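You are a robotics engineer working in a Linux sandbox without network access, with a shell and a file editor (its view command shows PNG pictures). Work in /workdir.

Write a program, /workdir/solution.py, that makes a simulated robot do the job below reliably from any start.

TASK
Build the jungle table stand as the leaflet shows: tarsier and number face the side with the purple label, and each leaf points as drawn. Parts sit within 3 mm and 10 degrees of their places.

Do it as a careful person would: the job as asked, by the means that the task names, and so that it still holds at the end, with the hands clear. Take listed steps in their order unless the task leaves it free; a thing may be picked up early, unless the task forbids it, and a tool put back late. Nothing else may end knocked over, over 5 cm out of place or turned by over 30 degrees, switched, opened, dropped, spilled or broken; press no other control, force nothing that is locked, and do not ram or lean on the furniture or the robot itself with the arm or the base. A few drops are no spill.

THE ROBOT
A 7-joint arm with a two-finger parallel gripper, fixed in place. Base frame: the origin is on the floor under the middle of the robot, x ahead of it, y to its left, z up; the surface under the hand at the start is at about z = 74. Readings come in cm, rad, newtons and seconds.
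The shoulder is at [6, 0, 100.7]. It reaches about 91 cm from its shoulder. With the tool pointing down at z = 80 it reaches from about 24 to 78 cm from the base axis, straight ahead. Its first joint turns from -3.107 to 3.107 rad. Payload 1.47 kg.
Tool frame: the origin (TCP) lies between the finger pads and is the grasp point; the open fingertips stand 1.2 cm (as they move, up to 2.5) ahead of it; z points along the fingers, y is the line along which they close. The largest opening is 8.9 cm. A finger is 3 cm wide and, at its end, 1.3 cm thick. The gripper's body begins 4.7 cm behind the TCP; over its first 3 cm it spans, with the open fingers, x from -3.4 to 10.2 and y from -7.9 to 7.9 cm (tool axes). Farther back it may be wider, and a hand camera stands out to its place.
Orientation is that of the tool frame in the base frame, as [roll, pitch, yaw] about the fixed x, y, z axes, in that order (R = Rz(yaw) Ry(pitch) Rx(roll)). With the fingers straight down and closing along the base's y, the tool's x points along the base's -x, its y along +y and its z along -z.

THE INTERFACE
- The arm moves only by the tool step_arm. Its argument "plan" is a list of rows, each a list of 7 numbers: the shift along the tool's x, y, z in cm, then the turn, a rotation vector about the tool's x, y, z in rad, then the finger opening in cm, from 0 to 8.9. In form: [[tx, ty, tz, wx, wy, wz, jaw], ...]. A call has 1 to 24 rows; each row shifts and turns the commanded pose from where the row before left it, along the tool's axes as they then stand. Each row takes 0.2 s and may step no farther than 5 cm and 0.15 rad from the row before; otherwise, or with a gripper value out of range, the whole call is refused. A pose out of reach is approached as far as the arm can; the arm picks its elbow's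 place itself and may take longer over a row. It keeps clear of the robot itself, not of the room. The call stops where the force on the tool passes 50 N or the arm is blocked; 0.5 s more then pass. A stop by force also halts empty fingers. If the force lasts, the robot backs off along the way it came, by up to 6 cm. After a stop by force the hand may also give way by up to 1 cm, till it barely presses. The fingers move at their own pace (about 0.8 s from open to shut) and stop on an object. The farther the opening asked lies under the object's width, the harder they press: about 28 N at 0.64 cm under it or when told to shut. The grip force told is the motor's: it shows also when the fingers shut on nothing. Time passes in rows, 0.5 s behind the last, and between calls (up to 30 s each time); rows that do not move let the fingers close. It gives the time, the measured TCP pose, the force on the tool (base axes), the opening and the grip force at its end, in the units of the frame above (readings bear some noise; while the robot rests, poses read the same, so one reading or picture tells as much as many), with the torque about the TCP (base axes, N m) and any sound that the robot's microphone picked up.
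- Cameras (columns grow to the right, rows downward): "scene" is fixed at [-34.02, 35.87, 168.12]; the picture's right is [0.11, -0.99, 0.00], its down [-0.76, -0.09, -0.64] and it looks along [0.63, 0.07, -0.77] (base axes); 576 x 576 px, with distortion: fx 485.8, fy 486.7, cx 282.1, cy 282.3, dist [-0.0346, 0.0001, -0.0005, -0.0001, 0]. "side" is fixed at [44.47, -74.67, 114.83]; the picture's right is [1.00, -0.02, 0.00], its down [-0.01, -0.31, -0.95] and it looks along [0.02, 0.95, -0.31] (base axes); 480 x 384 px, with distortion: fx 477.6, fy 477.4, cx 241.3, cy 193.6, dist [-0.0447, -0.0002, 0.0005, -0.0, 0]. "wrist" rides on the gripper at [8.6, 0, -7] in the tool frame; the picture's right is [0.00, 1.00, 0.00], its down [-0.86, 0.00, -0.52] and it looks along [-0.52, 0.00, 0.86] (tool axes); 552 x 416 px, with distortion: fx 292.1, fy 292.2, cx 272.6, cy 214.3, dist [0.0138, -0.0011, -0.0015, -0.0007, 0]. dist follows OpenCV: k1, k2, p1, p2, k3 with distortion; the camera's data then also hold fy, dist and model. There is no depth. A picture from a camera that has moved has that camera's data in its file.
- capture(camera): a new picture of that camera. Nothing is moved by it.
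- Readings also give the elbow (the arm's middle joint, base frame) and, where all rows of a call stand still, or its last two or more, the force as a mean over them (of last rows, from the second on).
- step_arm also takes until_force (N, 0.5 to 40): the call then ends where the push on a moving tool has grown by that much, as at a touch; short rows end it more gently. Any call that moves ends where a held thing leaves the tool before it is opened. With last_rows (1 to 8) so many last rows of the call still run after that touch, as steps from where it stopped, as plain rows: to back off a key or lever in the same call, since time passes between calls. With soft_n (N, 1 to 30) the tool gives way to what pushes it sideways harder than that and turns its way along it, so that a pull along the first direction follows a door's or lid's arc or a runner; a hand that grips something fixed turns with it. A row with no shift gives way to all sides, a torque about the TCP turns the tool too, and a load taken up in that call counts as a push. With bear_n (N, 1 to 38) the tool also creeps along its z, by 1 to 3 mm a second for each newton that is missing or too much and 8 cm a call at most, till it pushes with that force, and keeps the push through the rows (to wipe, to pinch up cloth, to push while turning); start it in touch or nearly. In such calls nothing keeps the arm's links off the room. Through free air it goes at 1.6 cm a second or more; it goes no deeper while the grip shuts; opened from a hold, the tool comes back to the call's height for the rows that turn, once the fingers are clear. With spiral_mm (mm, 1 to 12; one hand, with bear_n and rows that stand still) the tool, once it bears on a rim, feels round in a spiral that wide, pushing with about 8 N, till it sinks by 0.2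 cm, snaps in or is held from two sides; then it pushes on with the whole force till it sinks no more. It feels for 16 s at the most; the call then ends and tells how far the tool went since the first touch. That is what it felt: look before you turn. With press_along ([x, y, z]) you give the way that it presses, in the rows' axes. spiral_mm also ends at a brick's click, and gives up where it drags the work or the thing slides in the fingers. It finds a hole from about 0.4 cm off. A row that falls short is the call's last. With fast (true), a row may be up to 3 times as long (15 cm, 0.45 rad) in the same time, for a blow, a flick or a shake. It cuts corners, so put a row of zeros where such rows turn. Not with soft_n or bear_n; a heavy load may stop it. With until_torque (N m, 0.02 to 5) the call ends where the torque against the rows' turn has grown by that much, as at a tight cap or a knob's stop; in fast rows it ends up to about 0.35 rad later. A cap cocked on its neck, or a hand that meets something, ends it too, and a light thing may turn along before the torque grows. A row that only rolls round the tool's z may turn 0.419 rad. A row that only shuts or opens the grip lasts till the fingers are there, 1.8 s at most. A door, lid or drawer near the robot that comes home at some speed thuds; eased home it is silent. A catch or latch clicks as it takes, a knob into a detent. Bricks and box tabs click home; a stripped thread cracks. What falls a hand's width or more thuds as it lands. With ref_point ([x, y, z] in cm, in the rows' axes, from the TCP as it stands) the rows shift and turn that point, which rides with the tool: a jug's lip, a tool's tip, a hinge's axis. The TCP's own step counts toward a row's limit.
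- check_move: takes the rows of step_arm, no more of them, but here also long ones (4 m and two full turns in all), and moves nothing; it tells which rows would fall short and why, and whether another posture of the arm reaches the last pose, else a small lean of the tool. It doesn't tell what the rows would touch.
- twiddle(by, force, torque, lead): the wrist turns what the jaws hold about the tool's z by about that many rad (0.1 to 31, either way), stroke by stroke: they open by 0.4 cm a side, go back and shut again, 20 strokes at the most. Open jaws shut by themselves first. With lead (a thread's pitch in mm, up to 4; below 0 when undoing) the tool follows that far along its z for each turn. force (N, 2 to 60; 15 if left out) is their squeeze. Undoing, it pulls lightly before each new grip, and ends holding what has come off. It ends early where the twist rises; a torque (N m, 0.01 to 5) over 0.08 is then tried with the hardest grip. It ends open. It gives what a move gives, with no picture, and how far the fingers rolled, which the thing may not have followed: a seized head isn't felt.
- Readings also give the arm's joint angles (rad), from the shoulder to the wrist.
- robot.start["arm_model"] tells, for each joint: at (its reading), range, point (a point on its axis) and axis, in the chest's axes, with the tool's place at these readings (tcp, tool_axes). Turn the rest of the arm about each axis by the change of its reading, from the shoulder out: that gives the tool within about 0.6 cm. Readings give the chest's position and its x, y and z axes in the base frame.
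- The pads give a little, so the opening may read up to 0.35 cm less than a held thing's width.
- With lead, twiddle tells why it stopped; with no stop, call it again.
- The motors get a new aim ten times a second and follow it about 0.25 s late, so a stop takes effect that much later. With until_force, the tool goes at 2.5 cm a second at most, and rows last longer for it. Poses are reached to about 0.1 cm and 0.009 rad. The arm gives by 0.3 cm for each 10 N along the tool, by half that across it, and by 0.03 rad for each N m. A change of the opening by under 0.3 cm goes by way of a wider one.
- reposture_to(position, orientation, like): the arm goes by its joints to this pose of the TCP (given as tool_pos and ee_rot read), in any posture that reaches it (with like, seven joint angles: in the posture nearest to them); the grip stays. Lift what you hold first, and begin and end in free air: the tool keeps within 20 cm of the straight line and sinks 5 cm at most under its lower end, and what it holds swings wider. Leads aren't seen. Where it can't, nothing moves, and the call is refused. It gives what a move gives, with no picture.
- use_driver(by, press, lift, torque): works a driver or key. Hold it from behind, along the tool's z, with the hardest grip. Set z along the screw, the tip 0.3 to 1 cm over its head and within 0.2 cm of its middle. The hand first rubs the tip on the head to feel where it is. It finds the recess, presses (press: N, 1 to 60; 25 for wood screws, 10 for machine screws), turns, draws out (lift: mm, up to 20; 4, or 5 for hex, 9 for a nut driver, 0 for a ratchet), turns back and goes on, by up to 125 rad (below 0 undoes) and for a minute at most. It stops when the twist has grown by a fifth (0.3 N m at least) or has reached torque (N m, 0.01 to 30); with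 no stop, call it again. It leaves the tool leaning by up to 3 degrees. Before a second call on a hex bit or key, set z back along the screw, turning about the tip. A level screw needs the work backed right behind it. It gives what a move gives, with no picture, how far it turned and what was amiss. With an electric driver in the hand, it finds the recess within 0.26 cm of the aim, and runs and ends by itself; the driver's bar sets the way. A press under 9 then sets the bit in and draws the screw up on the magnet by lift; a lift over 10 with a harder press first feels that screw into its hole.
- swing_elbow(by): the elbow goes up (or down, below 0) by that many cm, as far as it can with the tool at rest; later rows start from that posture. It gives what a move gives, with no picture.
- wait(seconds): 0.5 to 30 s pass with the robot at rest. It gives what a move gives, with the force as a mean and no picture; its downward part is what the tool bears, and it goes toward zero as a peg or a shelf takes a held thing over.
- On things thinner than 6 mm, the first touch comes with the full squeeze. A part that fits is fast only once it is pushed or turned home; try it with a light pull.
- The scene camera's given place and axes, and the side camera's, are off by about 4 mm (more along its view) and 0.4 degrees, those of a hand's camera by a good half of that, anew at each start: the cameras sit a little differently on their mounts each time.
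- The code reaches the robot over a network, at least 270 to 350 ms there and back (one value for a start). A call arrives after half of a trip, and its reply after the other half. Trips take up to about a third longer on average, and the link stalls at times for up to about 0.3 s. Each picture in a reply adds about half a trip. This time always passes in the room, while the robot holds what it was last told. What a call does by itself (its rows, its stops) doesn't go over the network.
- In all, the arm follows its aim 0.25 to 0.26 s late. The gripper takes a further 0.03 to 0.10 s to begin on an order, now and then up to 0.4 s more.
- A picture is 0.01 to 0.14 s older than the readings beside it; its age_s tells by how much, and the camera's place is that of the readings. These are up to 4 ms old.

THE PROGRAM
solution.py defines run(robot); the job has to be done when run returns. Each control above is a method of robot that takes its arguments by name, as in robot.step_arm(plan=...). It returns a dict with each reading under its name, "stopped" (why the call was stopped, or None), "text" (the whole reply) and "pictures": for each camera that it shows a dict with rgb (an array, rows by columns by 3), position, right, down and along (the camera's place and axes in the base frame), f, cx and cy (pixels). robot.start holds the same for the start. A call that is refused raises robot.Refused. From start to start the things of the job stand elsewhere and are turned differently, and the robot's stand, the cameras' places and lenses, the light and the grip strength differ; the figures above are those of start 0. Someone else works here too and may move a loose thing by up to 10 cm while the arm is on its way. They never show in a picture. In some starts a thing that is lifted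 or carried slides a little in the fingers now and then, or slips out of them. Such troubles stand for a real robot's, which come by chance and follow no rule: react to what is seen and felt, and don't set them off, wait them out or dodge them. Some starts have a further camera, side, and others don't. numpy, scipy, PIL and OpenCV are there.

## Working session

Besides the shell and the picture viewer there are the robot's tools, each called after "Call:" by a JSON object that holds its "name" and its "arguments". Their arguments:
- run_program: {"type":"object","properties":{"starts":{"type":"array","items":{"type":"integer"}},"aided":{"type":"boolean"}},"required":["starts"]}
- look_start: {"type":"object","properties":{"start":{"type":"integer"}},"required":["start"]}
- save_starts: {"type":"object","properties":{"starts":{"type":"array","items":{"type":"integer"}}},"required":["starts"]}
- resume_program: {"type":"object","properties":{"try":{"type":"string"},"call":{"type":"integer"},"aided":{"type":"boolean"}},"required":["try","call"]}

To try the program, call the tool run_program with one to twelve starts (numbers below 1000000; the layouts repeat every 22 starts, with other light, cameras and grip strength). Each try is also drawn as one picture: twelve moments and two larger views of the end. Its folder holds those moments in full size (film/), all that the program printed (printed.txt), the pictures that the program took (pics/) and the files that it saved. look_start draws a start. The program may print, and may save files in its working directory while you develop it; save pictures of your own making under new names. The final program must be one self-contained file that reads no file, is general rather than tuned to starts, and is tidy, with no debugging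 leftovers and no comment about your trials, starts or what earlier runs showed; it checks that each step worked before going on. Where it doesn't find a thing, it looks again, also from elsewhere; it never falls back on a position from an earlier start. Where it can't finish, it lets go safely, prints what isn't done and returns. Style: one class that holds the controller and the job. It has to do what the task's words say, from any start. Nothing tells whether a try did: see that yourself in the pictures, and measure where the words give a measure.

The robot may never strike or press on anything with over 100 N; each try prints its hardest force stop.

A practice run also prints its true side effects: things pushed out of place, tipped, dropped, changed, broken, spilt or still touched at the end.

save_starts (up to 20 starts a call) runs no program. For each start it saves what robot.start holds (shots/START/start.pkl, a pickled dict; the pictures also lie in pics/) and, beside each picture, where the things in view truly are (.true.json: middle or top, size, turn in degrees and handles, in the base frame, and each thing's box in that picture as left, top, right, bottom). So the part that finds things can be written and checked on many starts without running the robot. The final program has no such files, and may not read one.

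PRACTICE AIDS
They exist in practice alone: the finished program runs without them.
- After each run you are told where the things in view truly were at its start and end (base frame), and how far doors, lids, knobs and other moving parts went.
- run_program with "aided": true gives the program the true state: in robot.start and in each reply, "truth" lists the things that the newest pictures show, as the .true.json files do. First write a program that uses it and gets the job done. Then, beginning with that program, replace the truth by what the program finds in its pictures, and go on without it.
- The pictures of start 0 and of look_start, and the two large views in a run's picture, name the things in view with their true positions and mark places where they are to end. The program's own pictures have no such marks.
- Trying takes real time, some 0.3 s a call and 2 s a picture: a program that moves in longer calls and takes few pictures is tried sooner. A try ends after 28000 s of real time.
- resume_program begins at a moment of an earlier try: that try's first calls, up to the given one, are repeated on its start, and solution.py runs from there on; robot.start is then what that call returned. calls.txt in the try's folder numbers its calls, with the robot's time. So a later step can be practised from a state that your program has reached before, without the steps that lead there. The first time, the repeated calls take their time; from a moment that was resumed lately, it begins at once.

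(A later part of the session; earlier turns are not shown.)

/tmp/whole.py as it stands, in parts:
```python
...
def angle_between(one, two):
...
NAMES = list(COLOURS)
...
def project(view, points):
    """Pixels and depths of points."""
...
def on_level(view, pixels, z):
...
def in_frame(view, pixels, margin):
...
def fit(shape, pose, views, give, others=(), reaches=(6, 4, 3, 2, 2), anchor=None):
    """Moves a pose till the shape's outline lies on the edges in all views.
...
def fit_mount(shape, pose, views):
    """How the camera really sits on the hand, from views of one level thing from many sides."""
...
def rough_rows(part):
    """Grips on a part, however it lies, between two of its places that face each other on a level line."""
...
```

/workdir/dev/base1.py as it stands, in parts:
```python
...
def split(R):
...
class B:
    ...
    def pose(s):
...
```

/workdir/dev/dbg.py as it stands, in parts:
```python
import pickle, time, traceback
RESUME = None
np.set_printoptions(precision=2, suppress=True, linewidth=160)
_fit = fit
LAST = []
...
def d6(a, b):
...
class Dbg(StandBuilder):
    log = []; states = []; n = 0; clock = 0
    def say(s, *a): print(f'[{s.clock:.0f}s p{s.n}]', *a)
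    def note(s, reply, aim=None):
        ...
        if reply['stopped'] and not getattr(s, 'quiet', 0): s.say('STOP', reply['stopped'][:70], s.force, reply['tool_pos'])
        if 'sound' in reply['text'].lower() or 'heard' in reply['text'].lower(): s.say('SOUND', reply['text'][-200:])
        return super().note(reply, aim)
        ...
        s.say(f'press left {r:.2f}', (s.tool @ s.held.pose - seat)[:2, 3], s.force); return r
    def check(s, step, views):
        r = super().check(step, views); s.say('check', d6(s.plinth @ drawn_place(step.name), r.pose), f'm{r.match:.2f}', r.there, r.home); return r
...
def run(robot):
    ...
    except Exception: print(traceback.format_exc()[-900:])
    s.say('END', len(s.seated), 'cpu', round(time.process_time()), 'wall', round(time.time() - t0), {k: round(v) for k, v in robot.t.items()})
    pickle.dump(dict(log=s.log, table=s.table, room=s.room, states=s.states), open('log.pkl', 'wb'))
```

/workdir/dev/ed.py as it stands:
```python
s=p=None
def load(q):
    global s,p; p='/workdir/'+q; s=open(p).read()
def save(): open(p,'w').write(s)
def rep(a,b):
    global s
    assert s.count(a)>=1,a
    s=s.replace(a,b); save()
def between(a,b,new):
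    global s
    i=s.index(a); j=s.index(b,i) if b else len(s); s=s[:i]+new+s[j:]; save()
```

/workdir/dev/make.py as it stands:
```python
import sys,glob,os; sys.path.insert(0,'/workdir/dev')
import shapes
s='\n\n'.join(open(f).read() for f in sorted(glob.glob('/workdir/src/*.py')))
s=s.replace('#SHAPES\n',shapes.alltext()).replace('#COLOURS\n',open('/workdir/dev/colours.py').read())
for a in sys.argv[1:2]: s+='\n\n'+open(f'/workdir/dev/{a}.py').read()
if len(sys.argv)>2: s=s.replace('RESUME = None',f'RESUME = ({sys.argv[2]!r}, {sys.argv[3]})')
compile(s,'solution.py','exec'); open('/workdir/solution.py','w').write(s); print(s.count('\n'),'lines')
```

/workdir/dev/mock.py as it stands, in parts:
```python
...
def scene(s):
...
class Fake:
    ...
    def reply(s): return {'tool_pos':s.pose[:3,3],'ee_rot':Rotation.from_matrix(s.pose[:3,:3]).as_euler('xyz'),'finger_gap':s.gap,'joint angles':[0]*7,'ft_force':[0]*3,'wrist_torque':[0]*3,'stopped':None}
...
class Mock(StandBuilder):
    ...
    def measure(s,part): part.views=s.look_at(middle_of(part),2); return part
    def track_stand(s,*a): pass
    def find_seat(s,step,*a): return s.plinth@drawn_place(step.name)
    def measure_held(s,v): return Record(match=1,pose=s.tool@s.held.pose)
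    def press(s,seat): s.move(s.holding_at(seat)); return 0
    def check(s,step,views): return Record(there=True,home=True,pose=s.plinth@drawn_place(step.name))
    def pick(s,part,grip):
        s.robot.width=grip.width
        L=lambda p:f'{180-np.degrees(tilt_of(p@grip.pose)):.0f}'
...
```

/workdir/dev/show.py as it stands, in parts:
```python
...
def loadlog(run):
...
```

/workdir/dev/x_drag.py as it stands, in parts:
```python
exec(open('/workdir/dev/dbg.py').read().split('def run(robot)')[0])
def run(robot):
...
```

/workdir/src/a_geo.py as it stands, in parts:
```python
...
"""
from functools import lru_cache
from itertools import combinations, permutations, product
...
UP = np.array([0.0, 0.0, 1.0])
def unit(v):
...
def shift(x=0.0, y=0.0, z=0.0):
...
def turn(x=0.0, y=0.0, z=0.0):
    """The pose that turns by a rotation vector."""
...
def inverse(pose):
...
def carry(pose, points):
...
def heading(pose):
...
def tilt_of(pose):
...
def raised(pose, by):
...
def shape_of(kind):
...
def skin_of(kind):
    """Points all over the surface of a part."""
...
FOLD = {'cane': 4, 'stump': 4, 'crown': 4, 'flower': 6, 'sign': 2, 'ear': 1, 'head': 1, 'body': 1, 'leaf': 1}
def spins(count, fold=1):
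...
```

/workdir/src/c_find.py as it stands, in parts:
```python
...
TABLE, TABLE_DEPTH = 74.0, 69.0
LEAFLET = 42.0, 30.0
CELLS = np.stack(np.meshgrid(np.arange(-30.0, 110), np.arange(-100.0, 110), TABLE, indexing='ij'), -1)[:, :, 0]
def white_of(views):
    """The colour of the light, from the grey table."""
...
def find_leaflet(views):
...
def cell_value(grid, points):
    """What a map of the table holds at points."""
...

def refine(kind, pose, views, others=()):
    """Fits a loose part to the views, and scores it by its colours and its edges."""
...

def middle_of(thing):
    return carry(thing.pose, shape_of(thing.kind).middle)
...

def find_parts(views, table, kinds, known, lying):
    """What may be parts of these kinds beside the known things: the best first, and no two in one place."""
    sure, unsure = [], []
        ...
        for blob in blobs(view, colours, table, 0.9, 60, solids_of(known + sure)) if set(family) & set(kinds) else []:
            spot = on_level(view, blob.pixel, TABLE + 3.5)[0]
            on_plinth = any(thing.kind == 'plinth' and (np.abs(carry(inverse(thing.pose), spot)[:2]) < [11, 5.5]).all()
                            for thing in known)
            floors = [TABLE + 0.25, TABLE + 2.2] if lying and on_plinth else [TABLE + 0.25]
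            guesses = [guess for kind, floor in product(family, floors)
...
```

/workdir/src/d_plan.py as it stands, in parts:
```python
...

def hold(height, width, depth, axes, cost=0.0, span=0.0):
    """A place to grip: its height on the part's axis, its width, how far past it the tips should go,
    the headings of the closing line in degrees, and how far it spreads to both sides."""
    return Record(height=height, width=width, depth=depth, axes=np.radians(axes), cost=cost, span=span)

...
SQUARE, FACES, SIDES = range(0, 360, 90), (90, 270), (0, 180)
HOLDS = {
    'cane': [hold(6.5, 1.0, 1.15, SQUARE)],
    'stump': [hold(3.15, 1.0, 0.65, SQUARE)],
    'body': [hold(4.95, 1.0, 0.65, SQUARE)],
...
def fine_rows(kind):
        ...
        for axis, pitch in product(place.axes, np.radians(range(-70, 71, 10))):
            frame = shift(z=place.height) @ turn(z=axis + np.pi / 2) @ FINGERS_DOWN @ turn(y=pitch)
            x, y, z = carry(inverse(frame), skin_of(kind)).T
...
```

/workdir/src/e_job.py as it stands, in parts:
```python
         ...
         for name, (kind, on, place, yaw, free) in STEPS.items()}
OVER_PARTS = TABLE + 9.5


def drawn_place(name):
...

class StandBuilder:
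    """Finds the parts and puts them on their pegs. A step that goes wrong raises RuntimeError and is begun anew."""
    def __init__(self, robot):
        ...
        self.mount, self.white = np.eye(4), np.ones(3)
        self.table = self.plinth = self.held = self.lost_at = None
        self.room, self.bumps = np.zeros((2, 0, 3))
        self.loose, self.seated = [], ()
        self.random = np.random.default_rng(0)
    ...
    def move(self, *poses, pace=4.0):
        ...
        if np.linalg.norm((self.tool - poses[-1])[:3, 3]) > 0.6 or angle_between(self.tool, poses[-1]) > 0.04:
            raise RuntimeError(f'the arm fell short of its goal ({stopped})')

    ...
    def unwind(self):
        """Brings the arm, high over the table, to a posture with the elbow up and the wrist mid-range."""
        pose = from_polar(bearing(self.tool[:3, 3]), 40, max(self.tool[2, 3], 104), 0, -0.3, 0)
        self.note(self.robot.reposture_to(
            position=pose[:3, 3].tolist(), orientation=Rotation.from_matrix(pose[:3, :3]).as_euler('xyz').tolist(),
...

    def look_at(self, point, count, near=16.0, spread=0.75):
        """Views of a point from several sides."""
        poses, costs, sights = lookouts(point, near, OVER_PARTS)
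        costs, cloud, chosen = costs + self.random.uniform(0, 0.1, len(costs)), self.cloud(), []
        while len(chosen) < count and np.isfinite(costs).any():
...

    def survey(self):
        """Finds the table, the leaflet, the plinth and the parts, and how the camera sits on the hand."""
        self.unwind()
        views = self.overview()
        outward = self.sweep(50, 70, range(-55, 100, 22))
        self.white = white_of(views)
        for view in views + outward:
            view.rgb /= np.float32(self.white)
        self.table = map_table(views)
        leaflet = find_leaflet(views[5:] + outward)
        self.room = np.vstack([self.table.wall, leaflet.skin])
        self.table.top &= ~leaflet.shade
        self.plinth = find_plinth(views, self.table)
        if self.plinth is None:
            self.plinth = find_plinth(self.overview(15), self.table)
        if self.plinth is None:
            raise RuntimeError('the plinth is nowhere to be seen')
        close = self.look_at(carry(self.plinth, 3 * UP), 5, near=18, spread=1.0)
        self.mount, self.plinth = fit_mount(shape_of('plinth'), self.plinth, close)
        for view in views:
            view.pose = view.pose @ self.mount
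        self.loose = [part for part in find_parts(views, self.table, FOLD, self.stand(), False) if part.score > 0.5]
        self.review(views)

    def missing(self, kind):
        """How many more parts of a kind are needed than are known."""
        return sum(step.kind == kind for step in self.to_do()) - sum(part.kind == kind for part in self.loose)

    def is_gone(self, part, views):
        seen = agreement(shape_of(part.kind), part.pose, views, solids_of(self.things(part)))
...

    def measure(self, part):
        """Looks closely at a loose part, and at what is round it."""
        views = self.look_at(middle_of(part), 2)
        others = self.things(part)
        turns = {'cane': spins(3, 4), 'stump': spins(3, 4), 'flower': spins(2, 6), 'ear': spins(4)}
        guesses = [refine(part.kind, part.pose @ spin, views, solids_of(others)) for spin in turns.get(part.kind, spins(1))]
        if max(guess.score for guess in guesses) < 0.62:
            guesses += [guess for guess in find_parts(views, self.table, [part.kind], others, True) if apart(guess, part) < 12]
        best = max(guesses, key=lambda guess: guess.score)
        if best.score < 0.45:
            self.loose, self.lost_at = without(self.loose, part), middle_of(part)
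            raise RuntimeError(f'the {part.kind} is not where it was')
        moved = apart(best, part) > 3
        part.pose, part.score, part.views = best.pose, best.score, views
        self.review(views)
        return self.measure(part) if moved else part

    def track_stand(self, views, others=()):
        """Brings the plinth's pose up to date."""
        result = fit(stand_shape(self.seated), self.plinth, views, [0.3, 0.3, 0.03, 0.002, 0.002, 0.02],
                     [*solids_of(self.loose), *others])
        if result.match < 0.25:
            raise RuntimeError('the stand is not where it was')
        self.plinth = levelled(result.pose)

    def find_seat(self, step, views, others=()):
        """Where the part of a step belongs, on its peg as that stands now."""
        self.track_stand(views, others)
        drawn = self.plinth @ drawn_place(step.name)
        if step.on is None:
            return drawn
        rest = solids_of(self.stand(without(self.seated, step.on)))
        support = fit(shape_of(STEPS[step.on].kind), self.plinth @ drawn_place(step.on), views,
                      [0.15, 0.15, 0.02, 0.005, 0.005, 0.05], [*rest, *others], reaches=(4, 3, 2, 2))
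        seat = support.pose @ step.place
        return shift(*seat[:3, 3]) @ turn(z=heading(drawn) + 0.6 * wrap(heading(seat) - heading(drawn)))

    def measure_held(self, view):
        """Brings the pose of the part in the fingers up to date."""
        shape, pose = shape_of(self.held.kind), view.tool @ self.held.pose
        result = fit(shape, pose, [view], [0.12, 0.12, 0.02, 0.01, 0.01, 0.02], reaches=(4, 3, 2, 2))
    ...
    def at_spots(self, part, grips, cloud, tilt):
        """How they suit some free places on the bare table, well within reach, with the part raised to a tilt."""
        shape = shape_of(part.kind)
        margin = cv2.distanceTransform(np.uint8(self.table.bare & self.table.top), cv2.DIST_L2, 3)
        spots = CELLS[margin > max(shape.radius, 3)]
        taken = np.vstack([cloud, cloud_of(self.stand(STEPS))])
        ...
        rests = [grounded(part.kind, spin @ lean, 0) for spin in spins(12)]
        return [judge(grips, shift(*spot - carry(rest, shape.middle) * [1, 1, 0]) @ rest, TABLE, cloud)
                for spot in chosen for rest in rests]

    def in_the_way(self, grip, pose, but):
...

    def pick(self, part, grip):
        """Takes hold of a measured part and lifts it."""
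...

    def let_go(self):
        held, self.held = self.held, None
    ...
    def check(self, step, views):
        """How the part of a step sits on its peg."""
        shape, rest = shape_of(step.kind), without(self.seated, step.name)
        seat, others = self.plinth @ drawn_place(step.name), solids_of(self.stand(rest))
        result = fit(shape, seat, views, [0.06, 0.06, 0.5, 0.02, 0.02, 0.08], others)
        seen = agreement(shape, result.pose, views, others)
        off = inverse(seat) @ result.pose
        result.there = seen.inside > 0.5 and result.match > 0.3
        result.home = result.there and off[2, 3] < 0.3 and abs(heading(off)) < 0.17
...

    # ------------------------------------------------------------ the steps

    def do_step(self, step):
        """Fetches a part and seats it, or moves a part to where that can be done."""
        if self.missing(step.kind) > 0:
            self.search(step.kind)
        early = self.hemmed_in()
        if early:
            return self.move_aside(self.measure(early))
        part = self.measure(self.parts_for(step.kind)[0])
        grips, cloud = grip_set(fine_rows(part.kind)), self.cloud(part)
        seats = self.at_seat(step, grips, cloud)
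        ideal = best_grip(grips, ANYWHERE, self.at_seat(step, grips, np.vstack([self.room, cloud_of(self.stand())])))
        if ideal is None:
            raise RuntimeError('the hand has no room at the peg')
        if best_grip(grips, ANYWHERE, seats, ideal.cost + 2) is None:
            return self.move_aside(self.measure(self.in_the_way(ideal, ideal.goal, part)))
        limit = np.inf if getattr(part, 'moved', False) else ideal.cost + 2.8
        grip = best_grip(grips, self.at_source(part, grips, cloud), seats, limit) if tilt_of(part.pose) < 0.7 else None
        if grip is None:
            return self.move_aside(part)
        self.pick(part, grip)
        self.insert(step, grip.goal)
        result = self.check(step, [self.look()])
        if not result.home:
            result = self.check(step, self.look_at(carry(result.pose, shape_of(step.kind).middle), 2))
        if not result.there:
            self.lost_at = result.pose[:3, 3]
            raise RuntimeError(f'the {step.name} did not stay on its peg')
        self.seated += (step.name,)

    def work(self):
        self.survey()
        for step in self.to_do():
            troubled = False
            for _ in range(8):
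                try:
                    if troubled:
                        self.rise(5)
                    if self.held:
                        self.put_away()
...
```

View /workdir/v/a.jpg

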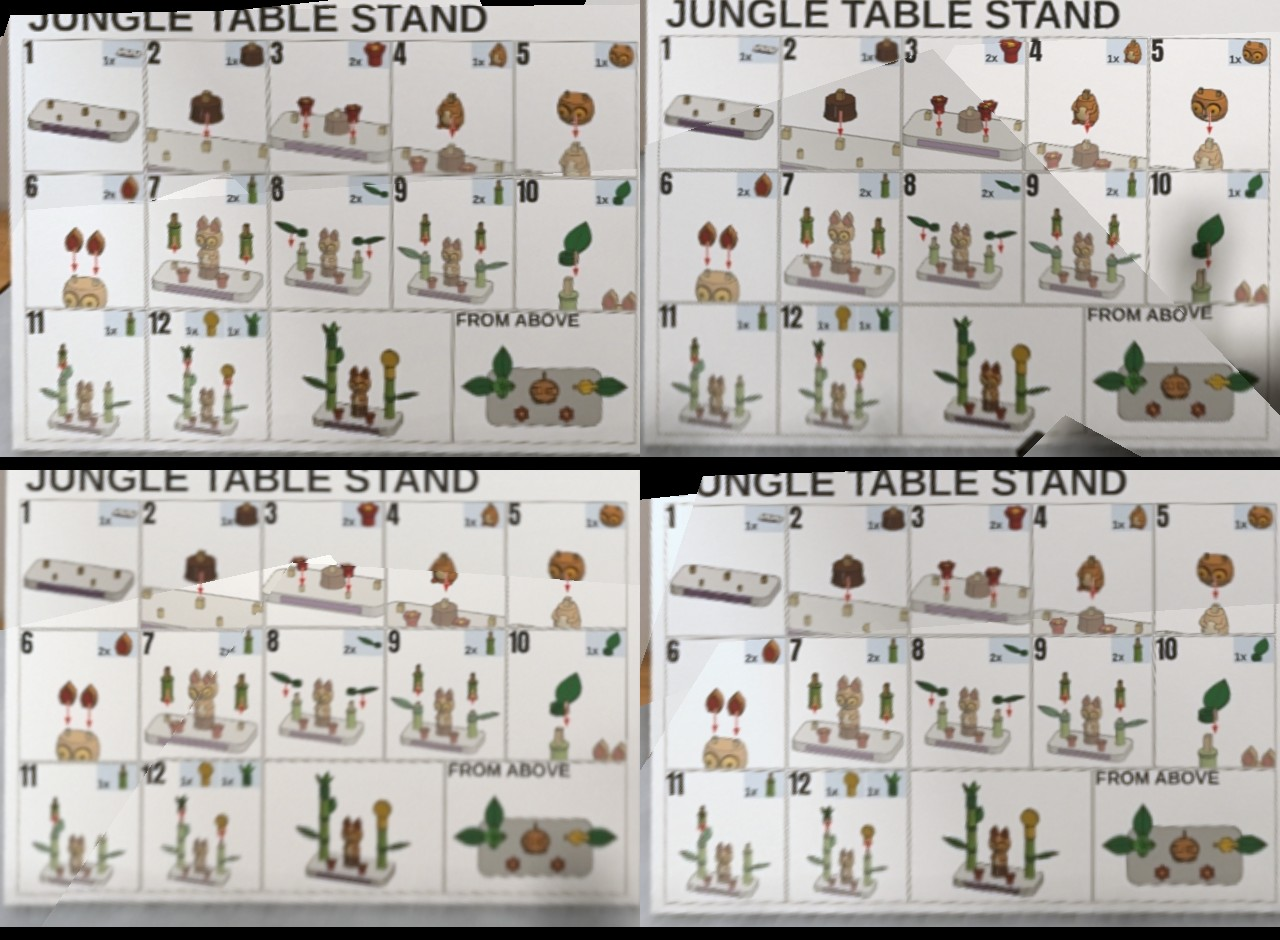

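```bash
cd /workdir && python3 - <<'E'
import sys; sys.path.insert(0,'dev')
from ed import *
load('src/c_find.py')
rep("LEAFLET = 42.0, 30.0","LEAFLET = 43.0, 32.0")
rep('''def refine(kind, pose, views, others=()):''','''def find_shifted(shape, pose, views):
    """The pose, up to a hand's width from the given one, at which the views show a shape's coloured pieces."""
    pieces = [piece for piece in shape.pieces if piece.colour != 'marble']
    colours = [NAMES.index(piece.colour) for piece in pieces]
    steps = np.arange(-12, 12.1, 0.4)
    poses = np.array([shift(x, y) for x, y in product(steps, steps)])[:, None] @ pose
    poses = (poses @ np.array([turn(z=angle) for angle in np.arange(-0.5, 0.51, 0.1)])).reshape(-1, 4, 4)
    points = np.einsum('nij,kj->nki', poses[:, :3], [[*piece.middle, 1] for piece in pieces])
    score = 0
    for view in views:
        pixels = project(view, points)[0]
        x, y = np.moveaxis(np.where(in_frame(view, pixels, 0)[..., None], pixels, 0).round().astype(int), -1, 0)
        score += likeness(view)[colours, y, x].sum(1)
    return poses[score.argmax()]


def refine(kind, pose, views, others=()):''')
rep('''def find_parts(views, table, kinds, known, lying):
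    """What may be parts of these kinds beside the known things: the best first, and no two in one place."""''',
'''def find_parts(views, table, kinds, known, lying, near=None):
    """What may be parts of these kinds beside the known things: the best first, and no two in one place."""''')
rep('''            spot = on_level(view, blob.pixel, TABLE + 3.5)[0]
''','''            spot = on_level(view, blob.pixel, TABLE + 3.5)[0]
            if near is not None and np.linalg.norm((spot - near)[:2]) > 13:
                continue
''')
load('src/e_job.py')
rep('''        self.table = self.plinth = self.held = self.lost_at = None
''','''        self.table = self.plinth = self.held = self.lost_at = None
        self.troubled = self.stuck = self.stand_lost = False
''')
rep('''            raise RuntimeError(f'the arm fell short of its goal ({stopped})')''','''            self.stuck = not stopped
            raise RuntimeError(f'the arm fell short of its goal ({stopped or "out of its range"})')''')
rep("max(self.tool[2, 3], 104), 0, -0.3, 0)","max(self.tool[2, 3], 104), 0, -0.3, 0)\n        self.stuck = False")
between('''    def survey(self):''','''    def missing(self, kind):''','''    def survey(self):
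        """Finds the table, the leaflet, the plinth and the parts, and how the camera sits on the hand."""
        self.mount, self.white = np.eye(4), np.ones(3)
        aside = self.random.uniform(-12, 12) if self.table else 0
        self.unwind()
        views = self.overview(aside)
        outward = self.sweep(50, 70, np.arange(-55, 100, 22) + aside)
        self.white = white_of(views)
        for view in views + outward:
            view.rgb /= np.float32(self.white)
        self.table = map_table(views)
        leaflet = find_leaflet(views[5:] + outward) or find_leaflet(outward + self.sweep(44, 75, range(88, -50, -22)))
        self.room = np.vstack([self.table.wall, leaflet.skin]) if leaflet else self.table.wall
        if leaflet:
            self.table.top &= ~leaflet.shade
        plinth = find_plinth(views, self.table)
        if plinth is None:
            raise RuntimeError('the plinth is nowhere to be seen')
        close = self.look_at(carry(plinth, 3 * UP), 5, near=18, spread=1.0)
        mount, plinth = fit_mount(shape_of('plinth'), plinth, close)
        if fit(shape_of('plinth'), plinth, close, [0.1, 0.1, 0.03, 0.002, 0.002, 0.01]).match < 0.25:
            raise RuntimeError('the plinth is not where it was')
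        self.mount, self.plinth = mount, plinth
        for view in views:
            view.pose = view.pose @ self.mount
        self.loose = [part for part in find_parts(views, self.table, FOLD, self.stand(), False) if part.score > 0.5]
        self.review(views)

''')
between('''    def measure(self, part):''','''    def find_seat(self''','''    def measure(self, part):
        """Looks closely at a loose part, and at what is round it; from more sides if its front is in doubt."""
        views, others = self.look_at(middle_of(part), 2), self.things(part)
        turns = {'cane': spins(3, 4), 'stump': spins(3, 4), 'flower': spins(2, 6), 'ear': spins(4)}
        guesses = [refine(part.kind, part.pose @ spin, views, solids_of(others))
                   for spin in turns.get(part.kind, spins(1))]
        if max(guess.score for guess in guesses) < 0.62:
            guesses += find_parts(views, self.table, [part.kind], others, True, middle_of(part))
        best = max(guesses, key=lambda guess: guess.score)
        if best.score < 0.35:
            self.loose, self.lost_at = without(self.loose, part), middle_of(part)
            raise RuntimeError(f'the {part.kind} is not where it was')
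        moved = apart(best, part) > 3
        part.pose, part.score, part.views = best.pose, best.score, views
        if part.kind == 'ear' and not moved:
            self.find_front(part)
        self.review(views)
        return self.measure(part) if moved else part

    def find_front(self, ear):
        """Settles which side of an ear is the red one."""
        for last in (False, True):
            red = red_share(ear.pose, ear.views, solids_of(self.things(ear)))
            if last or abs(red) > 0.3:
                ear.pose = ear.pose @ turn(z=np.pi * (red < 0))
                return
            ear.views += self.look_at(middle_of(ear), 2, facing=ear.pose[:3, 1])

    def track_stand(self, views, others=()):
        """Brings the plinth's pose up to date."""
        result = fit(stand_shape(self.seated), self.plinth, views, [0.3, 0.3, 0.03, 0.002, 0.002, 0.02],
                     [*solids_of(self.loose), *others])
        self.stand_lost = result.match < 0.25
        if self.stand_lost:
            raise RuntimeError('the stand is not where it was')
        self.plinth = levelled(result.pose)

    def find_stand(self):
        """Finds the stand again after it has been moved."""
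        shape = stand_shape(self.seated)
        views = self.look_at(carry(self.plinth, shape.middle), 3, near=32)
        result = fit(shape, find_shifted(shape, self.plinth, views), views, [0.6, 0.6, 0.03, 0.002, 0.002, 0.1],
                     solids_of(self.loose), reaches=(10, 8, 6, 4, 3, 2))
        if result.match > 0.25:
            self.plinth = levelled(result.pose)
        self.track_stand(views)

''')
rep('''    def look_at(self, point, count, near=16.0, spread=0.75):
        """Views of a point from several sides."""
        poses, costs, sights = lookouts(point, near, OVER_PARTS)
''','''    def look_at(self, point, count, near=16.0, spread=0.75, facing=(0, 0, 0)):
        """Views of a point from several sides, and by preference along the line of facing."""
        poses, costs, sights = lookouts(point, near, OVER_PARTS)
        costs -= 8 * np.abs(sights @ facing)
''')
rep('''        return [judge(grips, shift(*spot - carry(rest, shape.middle) * [1, 1, 0]) @ rest, TABLE, cloud)
                for spot in chosen for rest in rests]
''','''        goals = [judge(grips, shift(*spot - carry(rest, shape.middle) * [1, 1, 0]) @ rest, TABLE, cloud)
                 for spot in chosen for rest in rests]
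        for goal in goals:
            goal.cost += 1.5 * (np.sin(tilt) + goal.pose[:2, 2] @ unit((goal.pose[:3, 3] - SHOULDER)[:2]))
        return goals
''')
rep('''well within reach, with the part raised to a tilt."""''','''well within reach, with the part raised to a tilt.

        If it is left lying, its top had best point to the robot, from where it can be stood up.
        """''')
between('''    # ------------------------------------------------------------ the steps''',None,'''    # ------------------------------------------------------------ the steps

    def nearer_place(self):
        """A free place to which the plinth can be slid if its pegs are too far away to work on, or else None."""
        def strain(pose):
            pegs = [carry(pose, STEPS[name].place[:3, 3]) for name in ('low left cane', 'low right cane')]
            return np.linalg.norm((pegs - SHOULDER)[:, :2], axis=1).max()

        if strain(self.plinth) < 70:
            return None
        foot = skin_of('plinth') * [1, 1, 0]
        floor = self.table.bare | (cKDTree(carry(self.plinth, foot)).query(CELLS)[0] < 2)
        things = cKDTree(np.vstack([self.room, cloud_of(self.loose)])[:, :2])
        margin = min(things.query(carry(self.plinth, foot)[:, :2])[0].min(), 2) - 0.2
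        places = []
        for x, y, angle in product(range(-14, 15, 2), range(-14, 15, 2), np.arange(-0.9, 0.91, 0.15)):
            path = [shift(x * share, y * share) @ self.plinth @ turn(z=angle * share) for share in (1, 0.75, 0.5, 0.25)]
            places.append((max(strain(path[0]), 64) + 0.15 * np.hypot(x, y) + abs(angle), path))
        for cost, path in sorted(places, key=lambda place: place[0]):
            if cost > strain(self.plinth) - 2:
                break
            points = np.array([carry(pose, foot) for pose in path])
            if cell_value(floor, points).mean(1).min() > 0.995 and things.query(points[..., :2])[0].min() > margin:
                return path[0]
        return None

    def place_plinth(self, goal):
        """Takes the plinth by its middle peg, eases it off the table and slides it to a place."""
        grips, cloud = grip_set(fine_rows('plinth')), np.vstack([self.room, cloud_of(self.loose)])
        grip = best_grip(grips, judge(grips, self.plinth, TABLE + 2.2, cloud), [judge(grips, goal, TABLE + 2.2, cloud)])
        if grip is None:
            raise RuntimeError('the plinth cannot be gripped where it is')
        self.hover(self.plinth, grip)
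        self.track_stand([self.look()])
        self.grasp('plinth', self.plinth, grip)
        self.stand_lost = True
        try:
            self.move(raised(self.aim, 0.8), raised(self.holding_at(goal), 0.8), self.holding_at(goal, -0.1), pace=0.6)
        finally:
            self.plinth = levelled(self.tool @ inverse(grip.pose))
            if self.held:
                self.let_go()

    def settle(self, step, views):
        """Counts a step as done if its part is home. A part that sits amiss is counted as loose again."""
        result = self.check(step, views)
        if not result.home:
            result = self.check(step, self.look_at(carry(result.pose, shape_of(step.kind).middle), 2))
        if result.home:
            self.seated, self.lost_at = self.seated + (step.name,), None
        elif result.there:
            self.loose.append(Record(kind=step.kind, pose=result.pose, score=1.0, moved=True))
        else:
            self.lost_at = result.pose[:3, 3]

    def do_step(self, step):
        """Fetches a part and seats it, or moves a part to where that can be done."""
        if self.missing(step.kind) > 0:
            seat = carry(self.plinth @ drawn_place(step.name), shape_of(step.kind).middle)
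            if self.lost_at is not None and np.linalg.norm((self.lost_at - seat)[:2]) < 4:
                self.settle(step, self.look_at(seat, 1))
            if step.name in self.seated:
                return None
        if self.missing(step.kind) > 0:
            self.search(step.kind)
        early = self.hemmed_in()
        if early:
            return self.move_aside(self.measure(early))
        part = self.measure(self.parts_for(step.kind)[0])
        grips, cloud = grip_set(fine_rows(part.kind)), self.cloud(part)
        seats = self.at_seat(step, grips, cloud)
        ideal = best_grip(grips, ANYWHERE, self.at_seat(step, grips, np.vstack([self.room, cloud_of(self.stand())])))
        if ideal is None:
            raise RuntimeError('the hand has no room at the peg')
        if best_grip(grips, ANYWHERE, seats, ideal.cost + 2) is None:
            return self.move_aside(self.measure(self.in_the_way(ideal, ideal.goal, part)))
        limit = np.inf if getattr(part, 'moved', False) else ideal.cost + 2.8
        grip = best_grip(grips, self.at_source(part, grips, cloud), seats, limit) if tilt_of(part.pose) < 0.7 else None
        if grip is None:
            return self.move_aside(part)
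        self.pick(part, grip)
        self.insert(step, grip.goal)
        return self.settle(step, [self.look()])

    def inspect(self):
        """Looks the finished stand over, and takes up again the steps whose parts have come off."""
        views = self.look_at(carry(self.plinth, 11 * UP), 3, near=28, spread=1.0, facing=self.plinth[:3, 1] / 2)
        self.track_stand(views)
        for name, thing in zip(self.seated, self.stand()[1:]):
            seen = agreement(shape_of(thing.kind), thing.pose, views, solids_of(self.stand(others_than(name, self.seated))))
            if seen.inside < 0.2 and seen.area > 1.5:
                self.seated, self.lost_at = others_than(name, self.seated), middle_of(thing)
        self.inspected = not self.to_do()

    def next_move(self):
        """The name of what is to be done now, and the action that does it."""
        if self.plinth is None:
            return 'survey', self.survey
        if self.stand_lost:
            return 'stand', self.find_stand
        goal = None if self.seated or self.tries['plinth'] > 1 else self.nearer_place()
        if goal is not None:
            return 'plinth', partial(self.place_plinth, goal)
        if self.to_do():
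            return self.to_do()[0].name, partial(self.do_step, self.to_do()[0])
        return 'inspection', self.inspect

    def recover(self):
        """Gets the hand clear and empty after a trouble."""
        self.rise(5)
        if self.stuck:
            self.rise(112 - self.tool[2, 3])
            self.unwind()
        if self.held:
            self.put_away()

    def attempt(self, name, action):
        self.tries[name] += 1
        try:
            action()
        except (RuntimeError, self.robot.Refused) as trouble:
            print(f'{name}: {trouble}')
            return False
        return True

    def lower_and_let_go(self):
        """Lowers the held part to whatever is under it."""
        self.follow([raised(self.aim, TABLE - lowest(self.aim, self.boxes()).min())], pace=0.5, until_force=3)
        self.let_go()

    def work(self):
        while not self.inspected:
            name, action = self.next_move()
            if self.tries[name] >= PATIENCE.get(name, 12):
                break
            if not self.attempt(name, action):
                any(self.attempt('recovery', self.recover) for _ in range(3))
            if self.held:
                self.attempt('letting go', self.lower_and_let_go)
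        self.attempt('leaving', partial(self.rise, 8))
        if self.to_do():
            print('Not done: ' + ', '.join(step.name for step in self.to_do()))
        else:
            print('The stand is built.' if self.inspected else 'The stand is built, but could not be looked over.')


def run(robot):
    StandBuilder(robot).work()
''')
between('''    def pick(self, part, grip):''','''    def let_go(self):''','''    def hover(self, pose, grip):
        """Brings the opened fingers over a thing."""
        self.set_jaw(opening(grip.width))
        grasp = pose @ grip.pose
        self.travel(within_reach(raised(grasp, max(OVER_PARTS - lowest(grasp, self.boxes()).min(), 4.5))))

    def grasp(self, kind, pose, grip):
        """Lowers the fingers round a thing and closes them on it."""
        grasp = pose @ grip.pose
        stopped = self.follow([within_reach(raised(grasp, 4)), raised(grasp, 1), grasp], pace=1.0, until_force=5)
        if stopped and self.tool[2, 3] > grasp[2, 3] + 0.4:
            self.feel_bump()
            raise RuntimeError(f'the fingers met something beside the {kind}')
        if not stopped and np.linalg.norm((self.tool - grasp)[:3, 3]) > 0.25:
            self.move(grasp)
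        self.set_jaw(0.0)
        if not 0.6 * grip.width < self.gap < 1.1 * grip.width + 0.15:
            self.set_jaw(opening(grip.width))
            raise RuntimeError(f'the fingers did not close on the {kind} as they should')
        slip = (inverse(grasp) @ self.tool)[:3, 3] * [1, 0, 1]
        self.held = Record(kind=kind, pose=shift(*-slip) @ inverse(grip.pose), width=grip.width, source=pose)

    def pick(self, part, grip):
        """Takes hold of a measured part and lifts it."""
        self.hover(part.pose, grip)
        view = self.look()
        if any(self.is_gone(other, [view]) for other in self.loose if apart(other, part) < 12):
            self.lost_at = middle_of(part)
            self.review([view])
            raise RuntimeError('something has been moved')
        part.pose = fit(shape_of(part.kind), part.pose, [*part.views, view], [0.2, 0.2, 0.2, 0.02, 0.02, 0.05],
                        solids_of(self.things(part)), reaches=(3, 2, 2)).pose
        self.grasp(part.kind, part.pose, grip)
        self.loose, self.bumps = without(self.loose, part), np.zeros((0, 3))
        self.rise(4)

''')
rep("self.troubled = self.stuck = self.stand_lost = False","self.stuck = self.stand_lost = self.inspected = False\n        self.tries = Counter()")
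rep("OVER_PARTS = TABLE + 9.5\n","OVER_PARTS = TABLE + 9.5\nPATIENCE = {'survey': 3, 'stand': 8, 'inspection': 3}\n")
rep('''class StandBuilder:''','''def others_than(name, names):
    return tuple(other for other in names if other != name)


class StandBuilder:''')
rep("without(self.seated, step.on)","others_than(step.on, self.seated)")
rep('''        shape, rest = shape_of(step.kind), without(self.seated, step.name)
        seat, others = self.plinth @ drawn_place(step.name), solids_of(self.stand(rest))
''','''        shape, seat, others = shape_of(step.kind), self.plinth @ drawn_place(step.name), solids_of(self.stand())
''')
load('src/a_geo.py')
rep("from functools import lru_cache","from collections import Counter\nfrom functools import lru_cache, partial")
load('src/d_plan.py')
rep("HOLDS = {\n","HOLDS = {\n    'plinth': [hold(3.0, 0.95, 0.6, SQUARE, y=1.2)],\n")
rep("def hold(height, width, depth, axes, cost=0.0, span=0.0):","def hold(height, width, depth, axes, cost=0.0, span=0.0, y=0.0):")
rep("return Record(height=height, width","return Record(place=shift(0, y, height), width")
rep("frame = shift(z=place.height) @ turn(z=axis","frame = place.place @ turn(z=axis")
load('src/c_find.py')
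rep('''def middle_of(thing):''','''def red_share(pose, views, others):
    """How much more red the views show where an ear has its red face than where it would have it, turned round."""
    shares = []
    for guess in (pose, pose @ turn(z=np.pi)):
        values = [np.zeros(0)]
        for view in views:
            if in_sight(shape_of('ear'), guess, view):
                pixels, labels = stencil(shape_of('ear'), guess, view, [*others, *view.hand])
                x, y = pixels[(labels == NAMES.index('red')) & in_frame(view, pixels, 0)].T
                values.append(2 * likeness(view)[NAMES.index('red'), y, x] - 1)
        values = np.concatenate(values)
        shares.append(values.sum() / (len(values) + 150))
    return shares[0] - shares[1]


def middle_of(thing):''')
E
cd dev; cat > t19.py <<'E'
from show import *
import re
for run in sys.argv[1:]:
    V,d=loadlog(run)
    for l in open(glob.glob(f'/workdir/runs/{run}*/printed.txt')[0]):
        m=re.match(r'\[\d+s p(\d+)\] measured (ear) \S+ \[(.*?)\]',l)
        if not m or int(m[1])+1 not in V: continue
        n=int(m[1]); pos=np.array(m[3].split(),float); th=V[n+1].l['things']
        c=[i for i,(k,p) in enumerate(th) if k==m[2] and np.linalg.norm(p[:3,3]-pos)<.3]
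        k,p=th[c[0]]; others=[(shape_of(a),b) for i,(a,b) in enumerate(th) if i!=c[0]]; vs=[V[n-1],V[n]]
        print(run,n,[round(red_share(p,x,others),2) for x in (vs,vs[:1],vs[1:],[V[n+1]])],[np.round(unit(p[:3,3]-v.pose[:3,3])@p[:3,1],2) for v in vs])
V,d=loadlog('020_start5')
for n in (28,70,100,143):
    l=V[n].l; sh=stand_shape(l['seated']); P=l['things'][0][1]; t=time.time()
    vs=[V[k] for k in ((20,21,22) if n==28 else (n-2,n-1,n) if n==143 else (n-1,n))]
    r=find_shifted(sh,shift(5,-7)@P@turn(z=.13),vs); print(n,len(l['seated']),(r-P)[:2,3].round(2),round(heading(r)-heading(P),2),round(time.time()-t,1))
E
OMP_NUM_THREADS=1 python3 t19.py 020_start5 018_start1 018_start2
```

```text
020_start5 71 [np.float64(0.84), np.float64(0.41), np.float64(0.43), np.float64(-0.05)] [np.float64(-0.47), np.float64(0.42)]
020_start5 76 [np.float64(0.66), np.float64(0.17), np.float64(0.49), np.float64(0.02)] [np.float64(-0.11), np.float64(0.46)]
018_start1 58 [np.float64(0.61), np.float64(0.46), np.float64(0.14), np.float64(-0.07)] [np.float64(0.46), np.float64(-0.07)]
018_start1 65 [np.float64(0.37), np.float64(0.43), np.float64(-0.06), np.float64(0.06)] [np.float64(-0.47), np.float64(0.12)]
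28 0 [-0.2 -0.2] 0.03 0.9
70 5 [-0.2  0.2] 0.03 1.9
100 10 [1.4 0.6] 0.03 2.3
143 16 [ 0.2 -0.2] 0.03 4.3
```

```bash
cd /workdir && python3 - <<'E'
import sys; sys.path.insert(0,'dev')
from ed import *
load('src/e_job.py')
rep("self.sweep(44, 75, range(88, -50, -22))","self.sweep(50, 60, range(88, -50, -22))")
rep("""            self.move(raised(self.aim, 0.8), raised(self.holding_at(goal), 0.8), self.holding_at(goal, -0.1), pace=0.6)
""","""            self.follow([raised(self.aim, 0.8), self.holding_at(goal, 0.8)], pace=0.6)
            self.follow([raised(self.aim, -1.5)], pace=0.2, until_force=10)
""")
rep("""        if result.home:
            self.seated, self.lost_at = self.seated + (step.name,), None
        elif result.there:
""","""        if result.home or result.there and self.tries['reseating', step.name] > 1:
            self.seated, self.lost_at = self.seated + (step.name,), None
        elif result.there:
            self.tries['reseating', step.name] += 1
""")
rep("seen.inside > 0.5 and result.match > 0.3","seen.inside > 0.45 and result.match > 0.27")
load('dev/mock.py')
rep("    def track_stand(s,*a): pass","""    def track_stand(s,*a): pass
    def find_stand(s): s.stand_lost=False; s.look_at(s.plinth[:3,3],3,near=32); print('  plinth now',s.plinth[:3,3],np.degrees(heading(s.plinth)).round())
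    def inspect(s): s.look_at(carry(s.plinth, 11 * UP), 3, near=28, spread=1.0, facing=s.plinth[:3, 1] / 2); s.inspected=True""")
rep("    def pick(s,part,grip):\n        s.robot.width=grip.width","    def hover(s,pose,grip): s.robot.width=grip.width; super().hover(pose,grip)\n    def pick(s,part,grip):")
load('dev/dbg.py')
rep("    def check(s, step, views):","""    def find_front(s, ear):
        n = len(ear.views); old = ear.pose; super().find_front(ear); s.say('front', f'{red_share(ear.pose, ear.views, solids_of(s.things(ear))):.2f}', len(ear.views), 'turned' * bool(angle_between(old, ear.pose) > 1))
    def place_plinth(s, goal):
        s.say('plinth to', goal[:3, 3], np.degrees(heading(goal)).round()); super().place_plinth(goal)
    def find_stand(s):
        old = s.plinth; super().find_stand(); s.say('stand found', d6(old, s.plinth), f'm{LAST[-1].match:.2f}')
    def inspect(s):
        super().inspect(); s.say('inspected', s.inspected, f'm{LAST[-1].match:.2f}')
    def check(s, step, views):""")
rep("if 'sound' in reply['text'].lower() or 'heard' in reply['text'].lower(): s.say('SOUND', reply['text'][-200:])","if 'sound' in reply['text'].lower() or 'heard' in reply['text'].lower(): s.say('SOUND', [l for l in reply['text'].split('\\n') if 'sound' in l.lower() or 'heard' in l.lower()])")
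rep("    def say(s, *a): print(f'[{s.clock:.0f}s p{s.n}]', *a)","    def say(s, *a): print(f'[{s.clock:.0f}s p{s.n}]', *a, file=OUT, flush=True)\n    def attempt(s, name, action):\n        def wrapped():\n            try: action()\n            except RuntimeError as e: s.say('!!', name, e); raise\n        return super().attempt(name, wrapped)")
rep("RESUME = None","RESUME = None\nOUT = open('trace.txt', 'w')")
rep("    s.say('END', len(s.seated),","    print('END', len(s.seated), s.clock, s.n, 'cpu', round(time.process_time()), 'wall', round(time.time() - t0))\n    s.say('END', len(s.seated),")
E
cd dev; python3 - <<'E'
from lib import *
d=pickle.load(open('/workdir/runs/023_start21/log.pkl','rb'))
pickle.dump(dict(plinth=d['plinth'],loose=[Record(kind=p.kind,pose=p.pose,score=p.score) for p in d['loose']],table=d['table'],room=d['room']),open('/workdir/v/scene21.pkl','wb'))
E
OMP_NUM_THREADS=1 python3 mock.py "[21]" | tail; cat > t20.py <<'E'
from mock import *
m=Mock(Fake()); m.sc=scene(1); m.survey(); m.room=np.zeros((0,3))
for k in ('flower','cane','head','ear','leaf'):
  out=[]
  for r in (86,87.5,89,90,90.7,91.5):
    part=Record(kind=k,pose=shift(6,0,74)@turn(z=-.8)@shift(r)@turn(z=.4)); g=grip_set(rough_rows(part)+fine_rows(k))
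    b=best_grip(g,m.at_source(part,g,np.zeros((0,3))),[ANYWHERE]); out.append(f'{r}:'+(f'c{b.cost:.1f}' if b else 'X'))
  print(k,*out)
E
OMP_NUM_THREADS=1 python3 t20.py
```

```text
  plinth now [ 63.3 -10.3  74. ] 133.0
The stand is built.
S21: 17/17 pics 96 rows 3073 cpu 34 | leaf(w2.7 c3.2 L20>10) leaf(w2.7 c3.3 L6>10) leaf(w2.7 c2.7 L0>0) *sign(w4.8 c3.3 L40>39)
flower 86:c2.9 87.5:c3.1 89:c4.5 90:X 90.7:X 91.5:X
cane 86:c2.6 87.5:c2.8 89:c3.2 90:c4.1 90.7:c5.0 91.5:X
head 86:c2.8 87.5:c3.0 89:c3.9 90:c4.9 90.7:X 91.5:X
ear 86:c3.0 87.5:c3.3 89:c4.2 90:X 90.7:X 91.5:X
leaf 86:c5.0 87.5:c5.2 89:X 90:X 90.7:X 91.5:X
```

```bash
cd /workdir && python3 dev/make.py dbg && cat > dev/tr.sh <<'E'
#!/bin/bash
# brief trace: only the unusual lines
for r in "$@"; do for f in /workdir/runs/$r*/trace.txt; do echo "## $f"; python3 - $f <<'P'
import sys,re
for l in open(sys.argv[1]):
    l=l.rstrip()
    m=re.search(r'press left (\S+)',l)
    if m and float(m[1])<.22: continue
    m=re.search(r'measured \w+ (\S+).*tilt (\d+)',l)
    if m and float(m[1])>.64 and int(m[2])<36: continue
    m=re.search(r'held \[(.*?)\] \[(.*?)\] m(\S+) \| .* m(\S+)',l)
    if m and float(m[3])>.38 and float(m[4])-float(m[3])<.07 and max(abs(float(x)) for x in m[1].split())<.2: continue
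    m=re.search(r'check \[(.*?)\] \[(.*?)\] m(\S+) True True',l)
    if m and float(m[3])>.42 and max(abs(float(x)) for x in m[1].split())<.2: continue
    m=re.search(r'stand \[(.*?)\] \[.*?\] m(\S+)',l)
    if m and float(m[2])>.36 and max(abs(float(x)) for x in m[1].split())<.15: continue
    if re.search(r'=====|\] gap |  seat |\] grip |\] mount |\] front .* 2 $|changed by as much|\] parts ',l): continue
    print(l[:150])
P
done; done
E
chmod +x dev/tr.sh
```

```text
1864 lines
```

Call:
{"name": "run_program", "arguments": {"starts": [21,2,3]}}

```text
start 21: the program ran to its end; ended at 956 s after 413 calls; force stops 0; side effects: none; picture: runs/024_start21/film.png
truly, at the start (base frame, cm): marble plinth middle [75.3, -16.3, 75.8], turned 176.0 degrees; bamboo cane middle [61.4, 40.8, 77.9], turned -44.0 degrees; bamboo cane middle [48.0, -8.8, 77.9], turned 48.0 degrees; bamboo cane middle [62.6, 25.2, 77.9], turned -4.0 degrees; bamboo cane middle [49.8, 0.3, 77.9], turned 98.0 degrees; bamboo cane middle [29.7, -14.3, 77.9], turned -97.0 degrees; bamboo leaf middle [29.9, 3.9, 75.0], turned 86.0 degrees; bamboo leaf middle [42.0, 24.7, 75.9], turned -90.0 degrees; bamboo leaf middle [29.3, 12.7, 75.4], turned 178.0 degrees; leaf crown middle [50.4, 24.5, 77.6], turned -32.0 degrees; number sign middle [77.2, -46.6, 77.8], turned 39.0 degrees; tree stump middle [53.5, -17.5, 75.9], turned 86.0 degrees; tarsier body middle [35.7, -55.3, 76.8], turned -55.0 degrees; tarsier head middle [68.5, -35.3, 76.4], turned 121.0 degrees; tarsier ear middle [40.6, -34.6, 76.0], turned -81.0 degrees; tarsier ear middle [25.7, -50.2, 74.6], turned -53.0 degrees
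truly, at the end (base frame, cm): marble plinth middle [63.3, -12.3, 75.8], turned 124.0 degrees; bamboo cane middle [61.4, 40.8, 77.9], turned -44.0 degrees; bamboo cane middle [48.0, -8.8, 77.9], turned 48.0 degrees; bamboo cane middle [62.6, 25.2, 77.9], turned -4.0 degrees; bamboo cane middle [49.8, 0.3, 77.9], turned 98.0 degrees; bamboo cane middle [29.7, -14.3, 77.9], turned -97.0 degrees; bamboo leaf middle [29.9, 3.9, 75.0], turned 86.0 degrees; bamboo leaf middle [42.0, 24.7, 75.9], turned -90.0 degrees; bamboo leaf middle [29.3, 12.7, 75.4], turned 178.0 degrees; leaf crown middle [50.4, 24.5, 77.6], turned -32.0 degrees; number sign middle [77.2, -46.6, 77.8], turned 39.0 degrees; tree stump middle [62.4, -13.0, 78.1], turned 35.0 degrees; tarsier body middle [62.0, -13.3, 81.4], turned 125.0 degrees; tarsier head middle [62.5, -13.0, 85.2], turned 124.0 degrees; tarsier ear middle [63.3, -14.2, 88.3], turned 124.0 degrees; tarsier ear middle [29.9, -52.7, 75.0], turned 104.0 degrees
plinth: the arm fell short of its goal (out of its range)
right ear: the fingers met something beside the ear
right ear: the fingers did not close on the ear as they should
right ear: the fingers did not close on the ear as they should
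Not done: right ear, low left cane, low right cane, left leaf, right leaf, middle left cane, top right cane, back leaf, top left cane, sign, crown
END 6 955.4 106 cpu 129 wall 1008

start 2: the program ran to its end; ended at 1399 s after 642 calls; force stops 0; side effects: none; picture: runs/024_start2/film.png
truly, at the start (base frame, cm): marble plinth middle [48.2, 2.1, 75.8], turned -101.0 degrees; bamboo cane middle [52.7, 22.9, 78.4], turned -2.0 degrees; bamboo cane middle [50.2, 27.9, 78.4], turned -154.0 degrees; bamboo cane middle [60.0, 9.8, 77.9], turned -133.0 degrees; bamboo cane middle [61.1, 1.6, 77.9], turned -132.0 degrees; bamboo cane middle [39.6, 27.9, 78.4], turned 33.0 degrees; bamboo leaf middle [65.2, 48.9, 74.6], turned -77.0 degrees; bamboo leaf middle [46.9, 39.0, 75.7], turned -176.0 degrees; bamboo leaf middle [34.2, 37.1, 75.4], turned -44.0 degrees; leaf crown middle [61.3, 25.1, 77.6], turned -123.0 degrees; number sign middle [41.1, -36.2, 78.3], turned -157.0 degrees; tree stump middle [40.5, -49.3, 75.9], turned 168.0 degrees; tarsier body middle [67.2, -10.7, 76.8], turned -142.0 degrees; tarsier head middle [76.3, -9.7, 76.4], turned 160.0 degrees; tarsier ear middle [34.0, -4.4, 75.5], turned 83.0 degrees; tarsier ear middle [65.9, -49.2, 75.5], turned -79.0 degrees
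truly, at the end (base frame, cm): marble plinth middle [48.2, 2.1, 75.8], turned -101.0 degrees; bamboo cane middle [51.7, 9.5, 86.5], turned -101.0 degrees; bamboo cane middle [48.7, -6.2, 86.5], turned 169.0 degrees; bamboo cane middle [48.7, -6.2, 80.1], turned 79.0 degrees; bamboo cane middle [51.7, 9.6, 80.1], turned -11.0 degrees; bamboo cane middle [51.7, 9.6, 92.9], turned -11.0 degrees; bamboo leaf middle [54.9, 8.9, 89.2], turned -11.0 degrees; bamboo leaf middle [52.3, 12.8, 82.8], turned 79.0 degrees; bamboo leaf middle [48.1, -9.4, 82.8], turned -101.0 degrees; leaf crown middle [51.8, 9.6, 97.3], turned -102.0 degrees; number sign middle [48.7, -6.2, 91.6], turned -101.0 degrees; tree stump middle [49.4, 1.9, 78.1], turned 169.0 degrees; tarsier body middle [49.9, 1.8, 81.4], turned -101.0 degrees; tarsier head middle [49.3, 1.9, 85.2], turned -101.0 degrees; tarsier ear middle [49.6, 3.3, 88.3], turned -101.0 degrees; tarsier ear middle [49.0, 0.5, 88.3], turned -101.0 degrees
survey: the arm fell short of its goal (out of its range)
survey: the arm fell short of its goal (out of its range)
right leaf: the leaf has left the fingers
right leaf: the leaf has left the fingers
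right leaf: the leaf sits badly in the fingers
sign: the sign does not go onto its peg
The stand is built.
END 17 1399.1 169 cpu 152 wall 1503

start 3: the program ran to its end; ended at 923 s after 418 calls; force stops 0; side effects: none; picture: runs/024_start3/film.png
truly, at the start (base frame, cm): marble plinth middle [42.0, -3.1, 75.8], turned -11.0 degrees; bamboo cane middle [63.2, 46.0, 77.9], turned -171.0 degrees; bamboo cane middle [52.9, 25.2, 78.4], turned -167.0 degrees; bamboo cane middle [60.8, -0.7, 77.9], turned 59.0 degrees; bamboo cane middle [75.6, 0.5, 77.9], turned 127.0 degrees; bamboo cane middle [41.8, 20.5, 78.4], turned -7.0 degrees; bamboo leaf middle [52.3, 38.2, 75.5], turned 156.0 degrees; bamboo leaf middle [50.2, 19.4, 75.9], turned -177.0 degrees; bamboo leaf middle [32.3, 26.5, 75.3], turned -118.0 degrees; leaf crown middle [34.6, 15.0, 77.1], turned -43.0 degrees; number sign middle [64.7, -27.4, 77.8], turned 115.0 degrees; tree stump middle [50.1, -15.7, 76.4], turned -8.0 degrees; tarsier body middle [66.6, -9.0, 76.8], turned 38.0 degrees; tarsier head middle [45.7, -33.5, 76.9], turned 82.0 degrees; tarsier ear middle [28.2, -43.8, 74.9], turned -94.0 degrees; tarsier ear middle [27.5, -35.6, 75.5], turned -178.0 degrees
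truly, at the end (base frame, cm): marble plinth middle [42.0, -3.1, 75.8], turned -11.0 degrees; bamboo cane middle [63.2, 46.0, 77.9], turned -171.0 degrees; bamboo cane middle [52.9, 25.2, 78.4], turned -167.0 degrees; bamboo cane middle [60.8, -0.7, 77.9], turned 59.0 degrees; bamboo cane middle [75.6, 0.5, 77.9], turned 127.0 degrees; bamboo cane middle [41.8, 20.5, 78.4], turned -7.0 degrees; bamboo leaf middle [52.3, 38.2, 75.5], turned 156.0 degrees; bamboo leaf middle [50.2, 19.4, 75.9], turned -177.0 degrees; bamboo leaf middle [32.3, 26.5, 75.3], turned -118.0 degrees; leaf crown middle [34.6, 15.0, 77.1], turned -43.0 degrees; number sign middle [64.7, -27.4, 77.8], turned 115.0 degrees; tree stump middle [42.2, -1.9, 78.1], turned -11.0 degrees; tarsier body middle [42.3, -1.3, 81.4], turned -12.0 degrees; tarsier head middle [42.2, -1.9, 85.2], turned -12.0 degrees; tarsier ear middle [36.1, -47.0, 75.5], turned 115.0 degrees; tarsier ear middle [40.8, -1.5, 88.3], turned -12.0 degrees
Not done: right ear, low left cane, low right cane, left leaf, right leaf, middle left cane, top right cane, back leaf, top left cane, sign, crown
END 6 923.3 106 cpu 122 wall 1005
```

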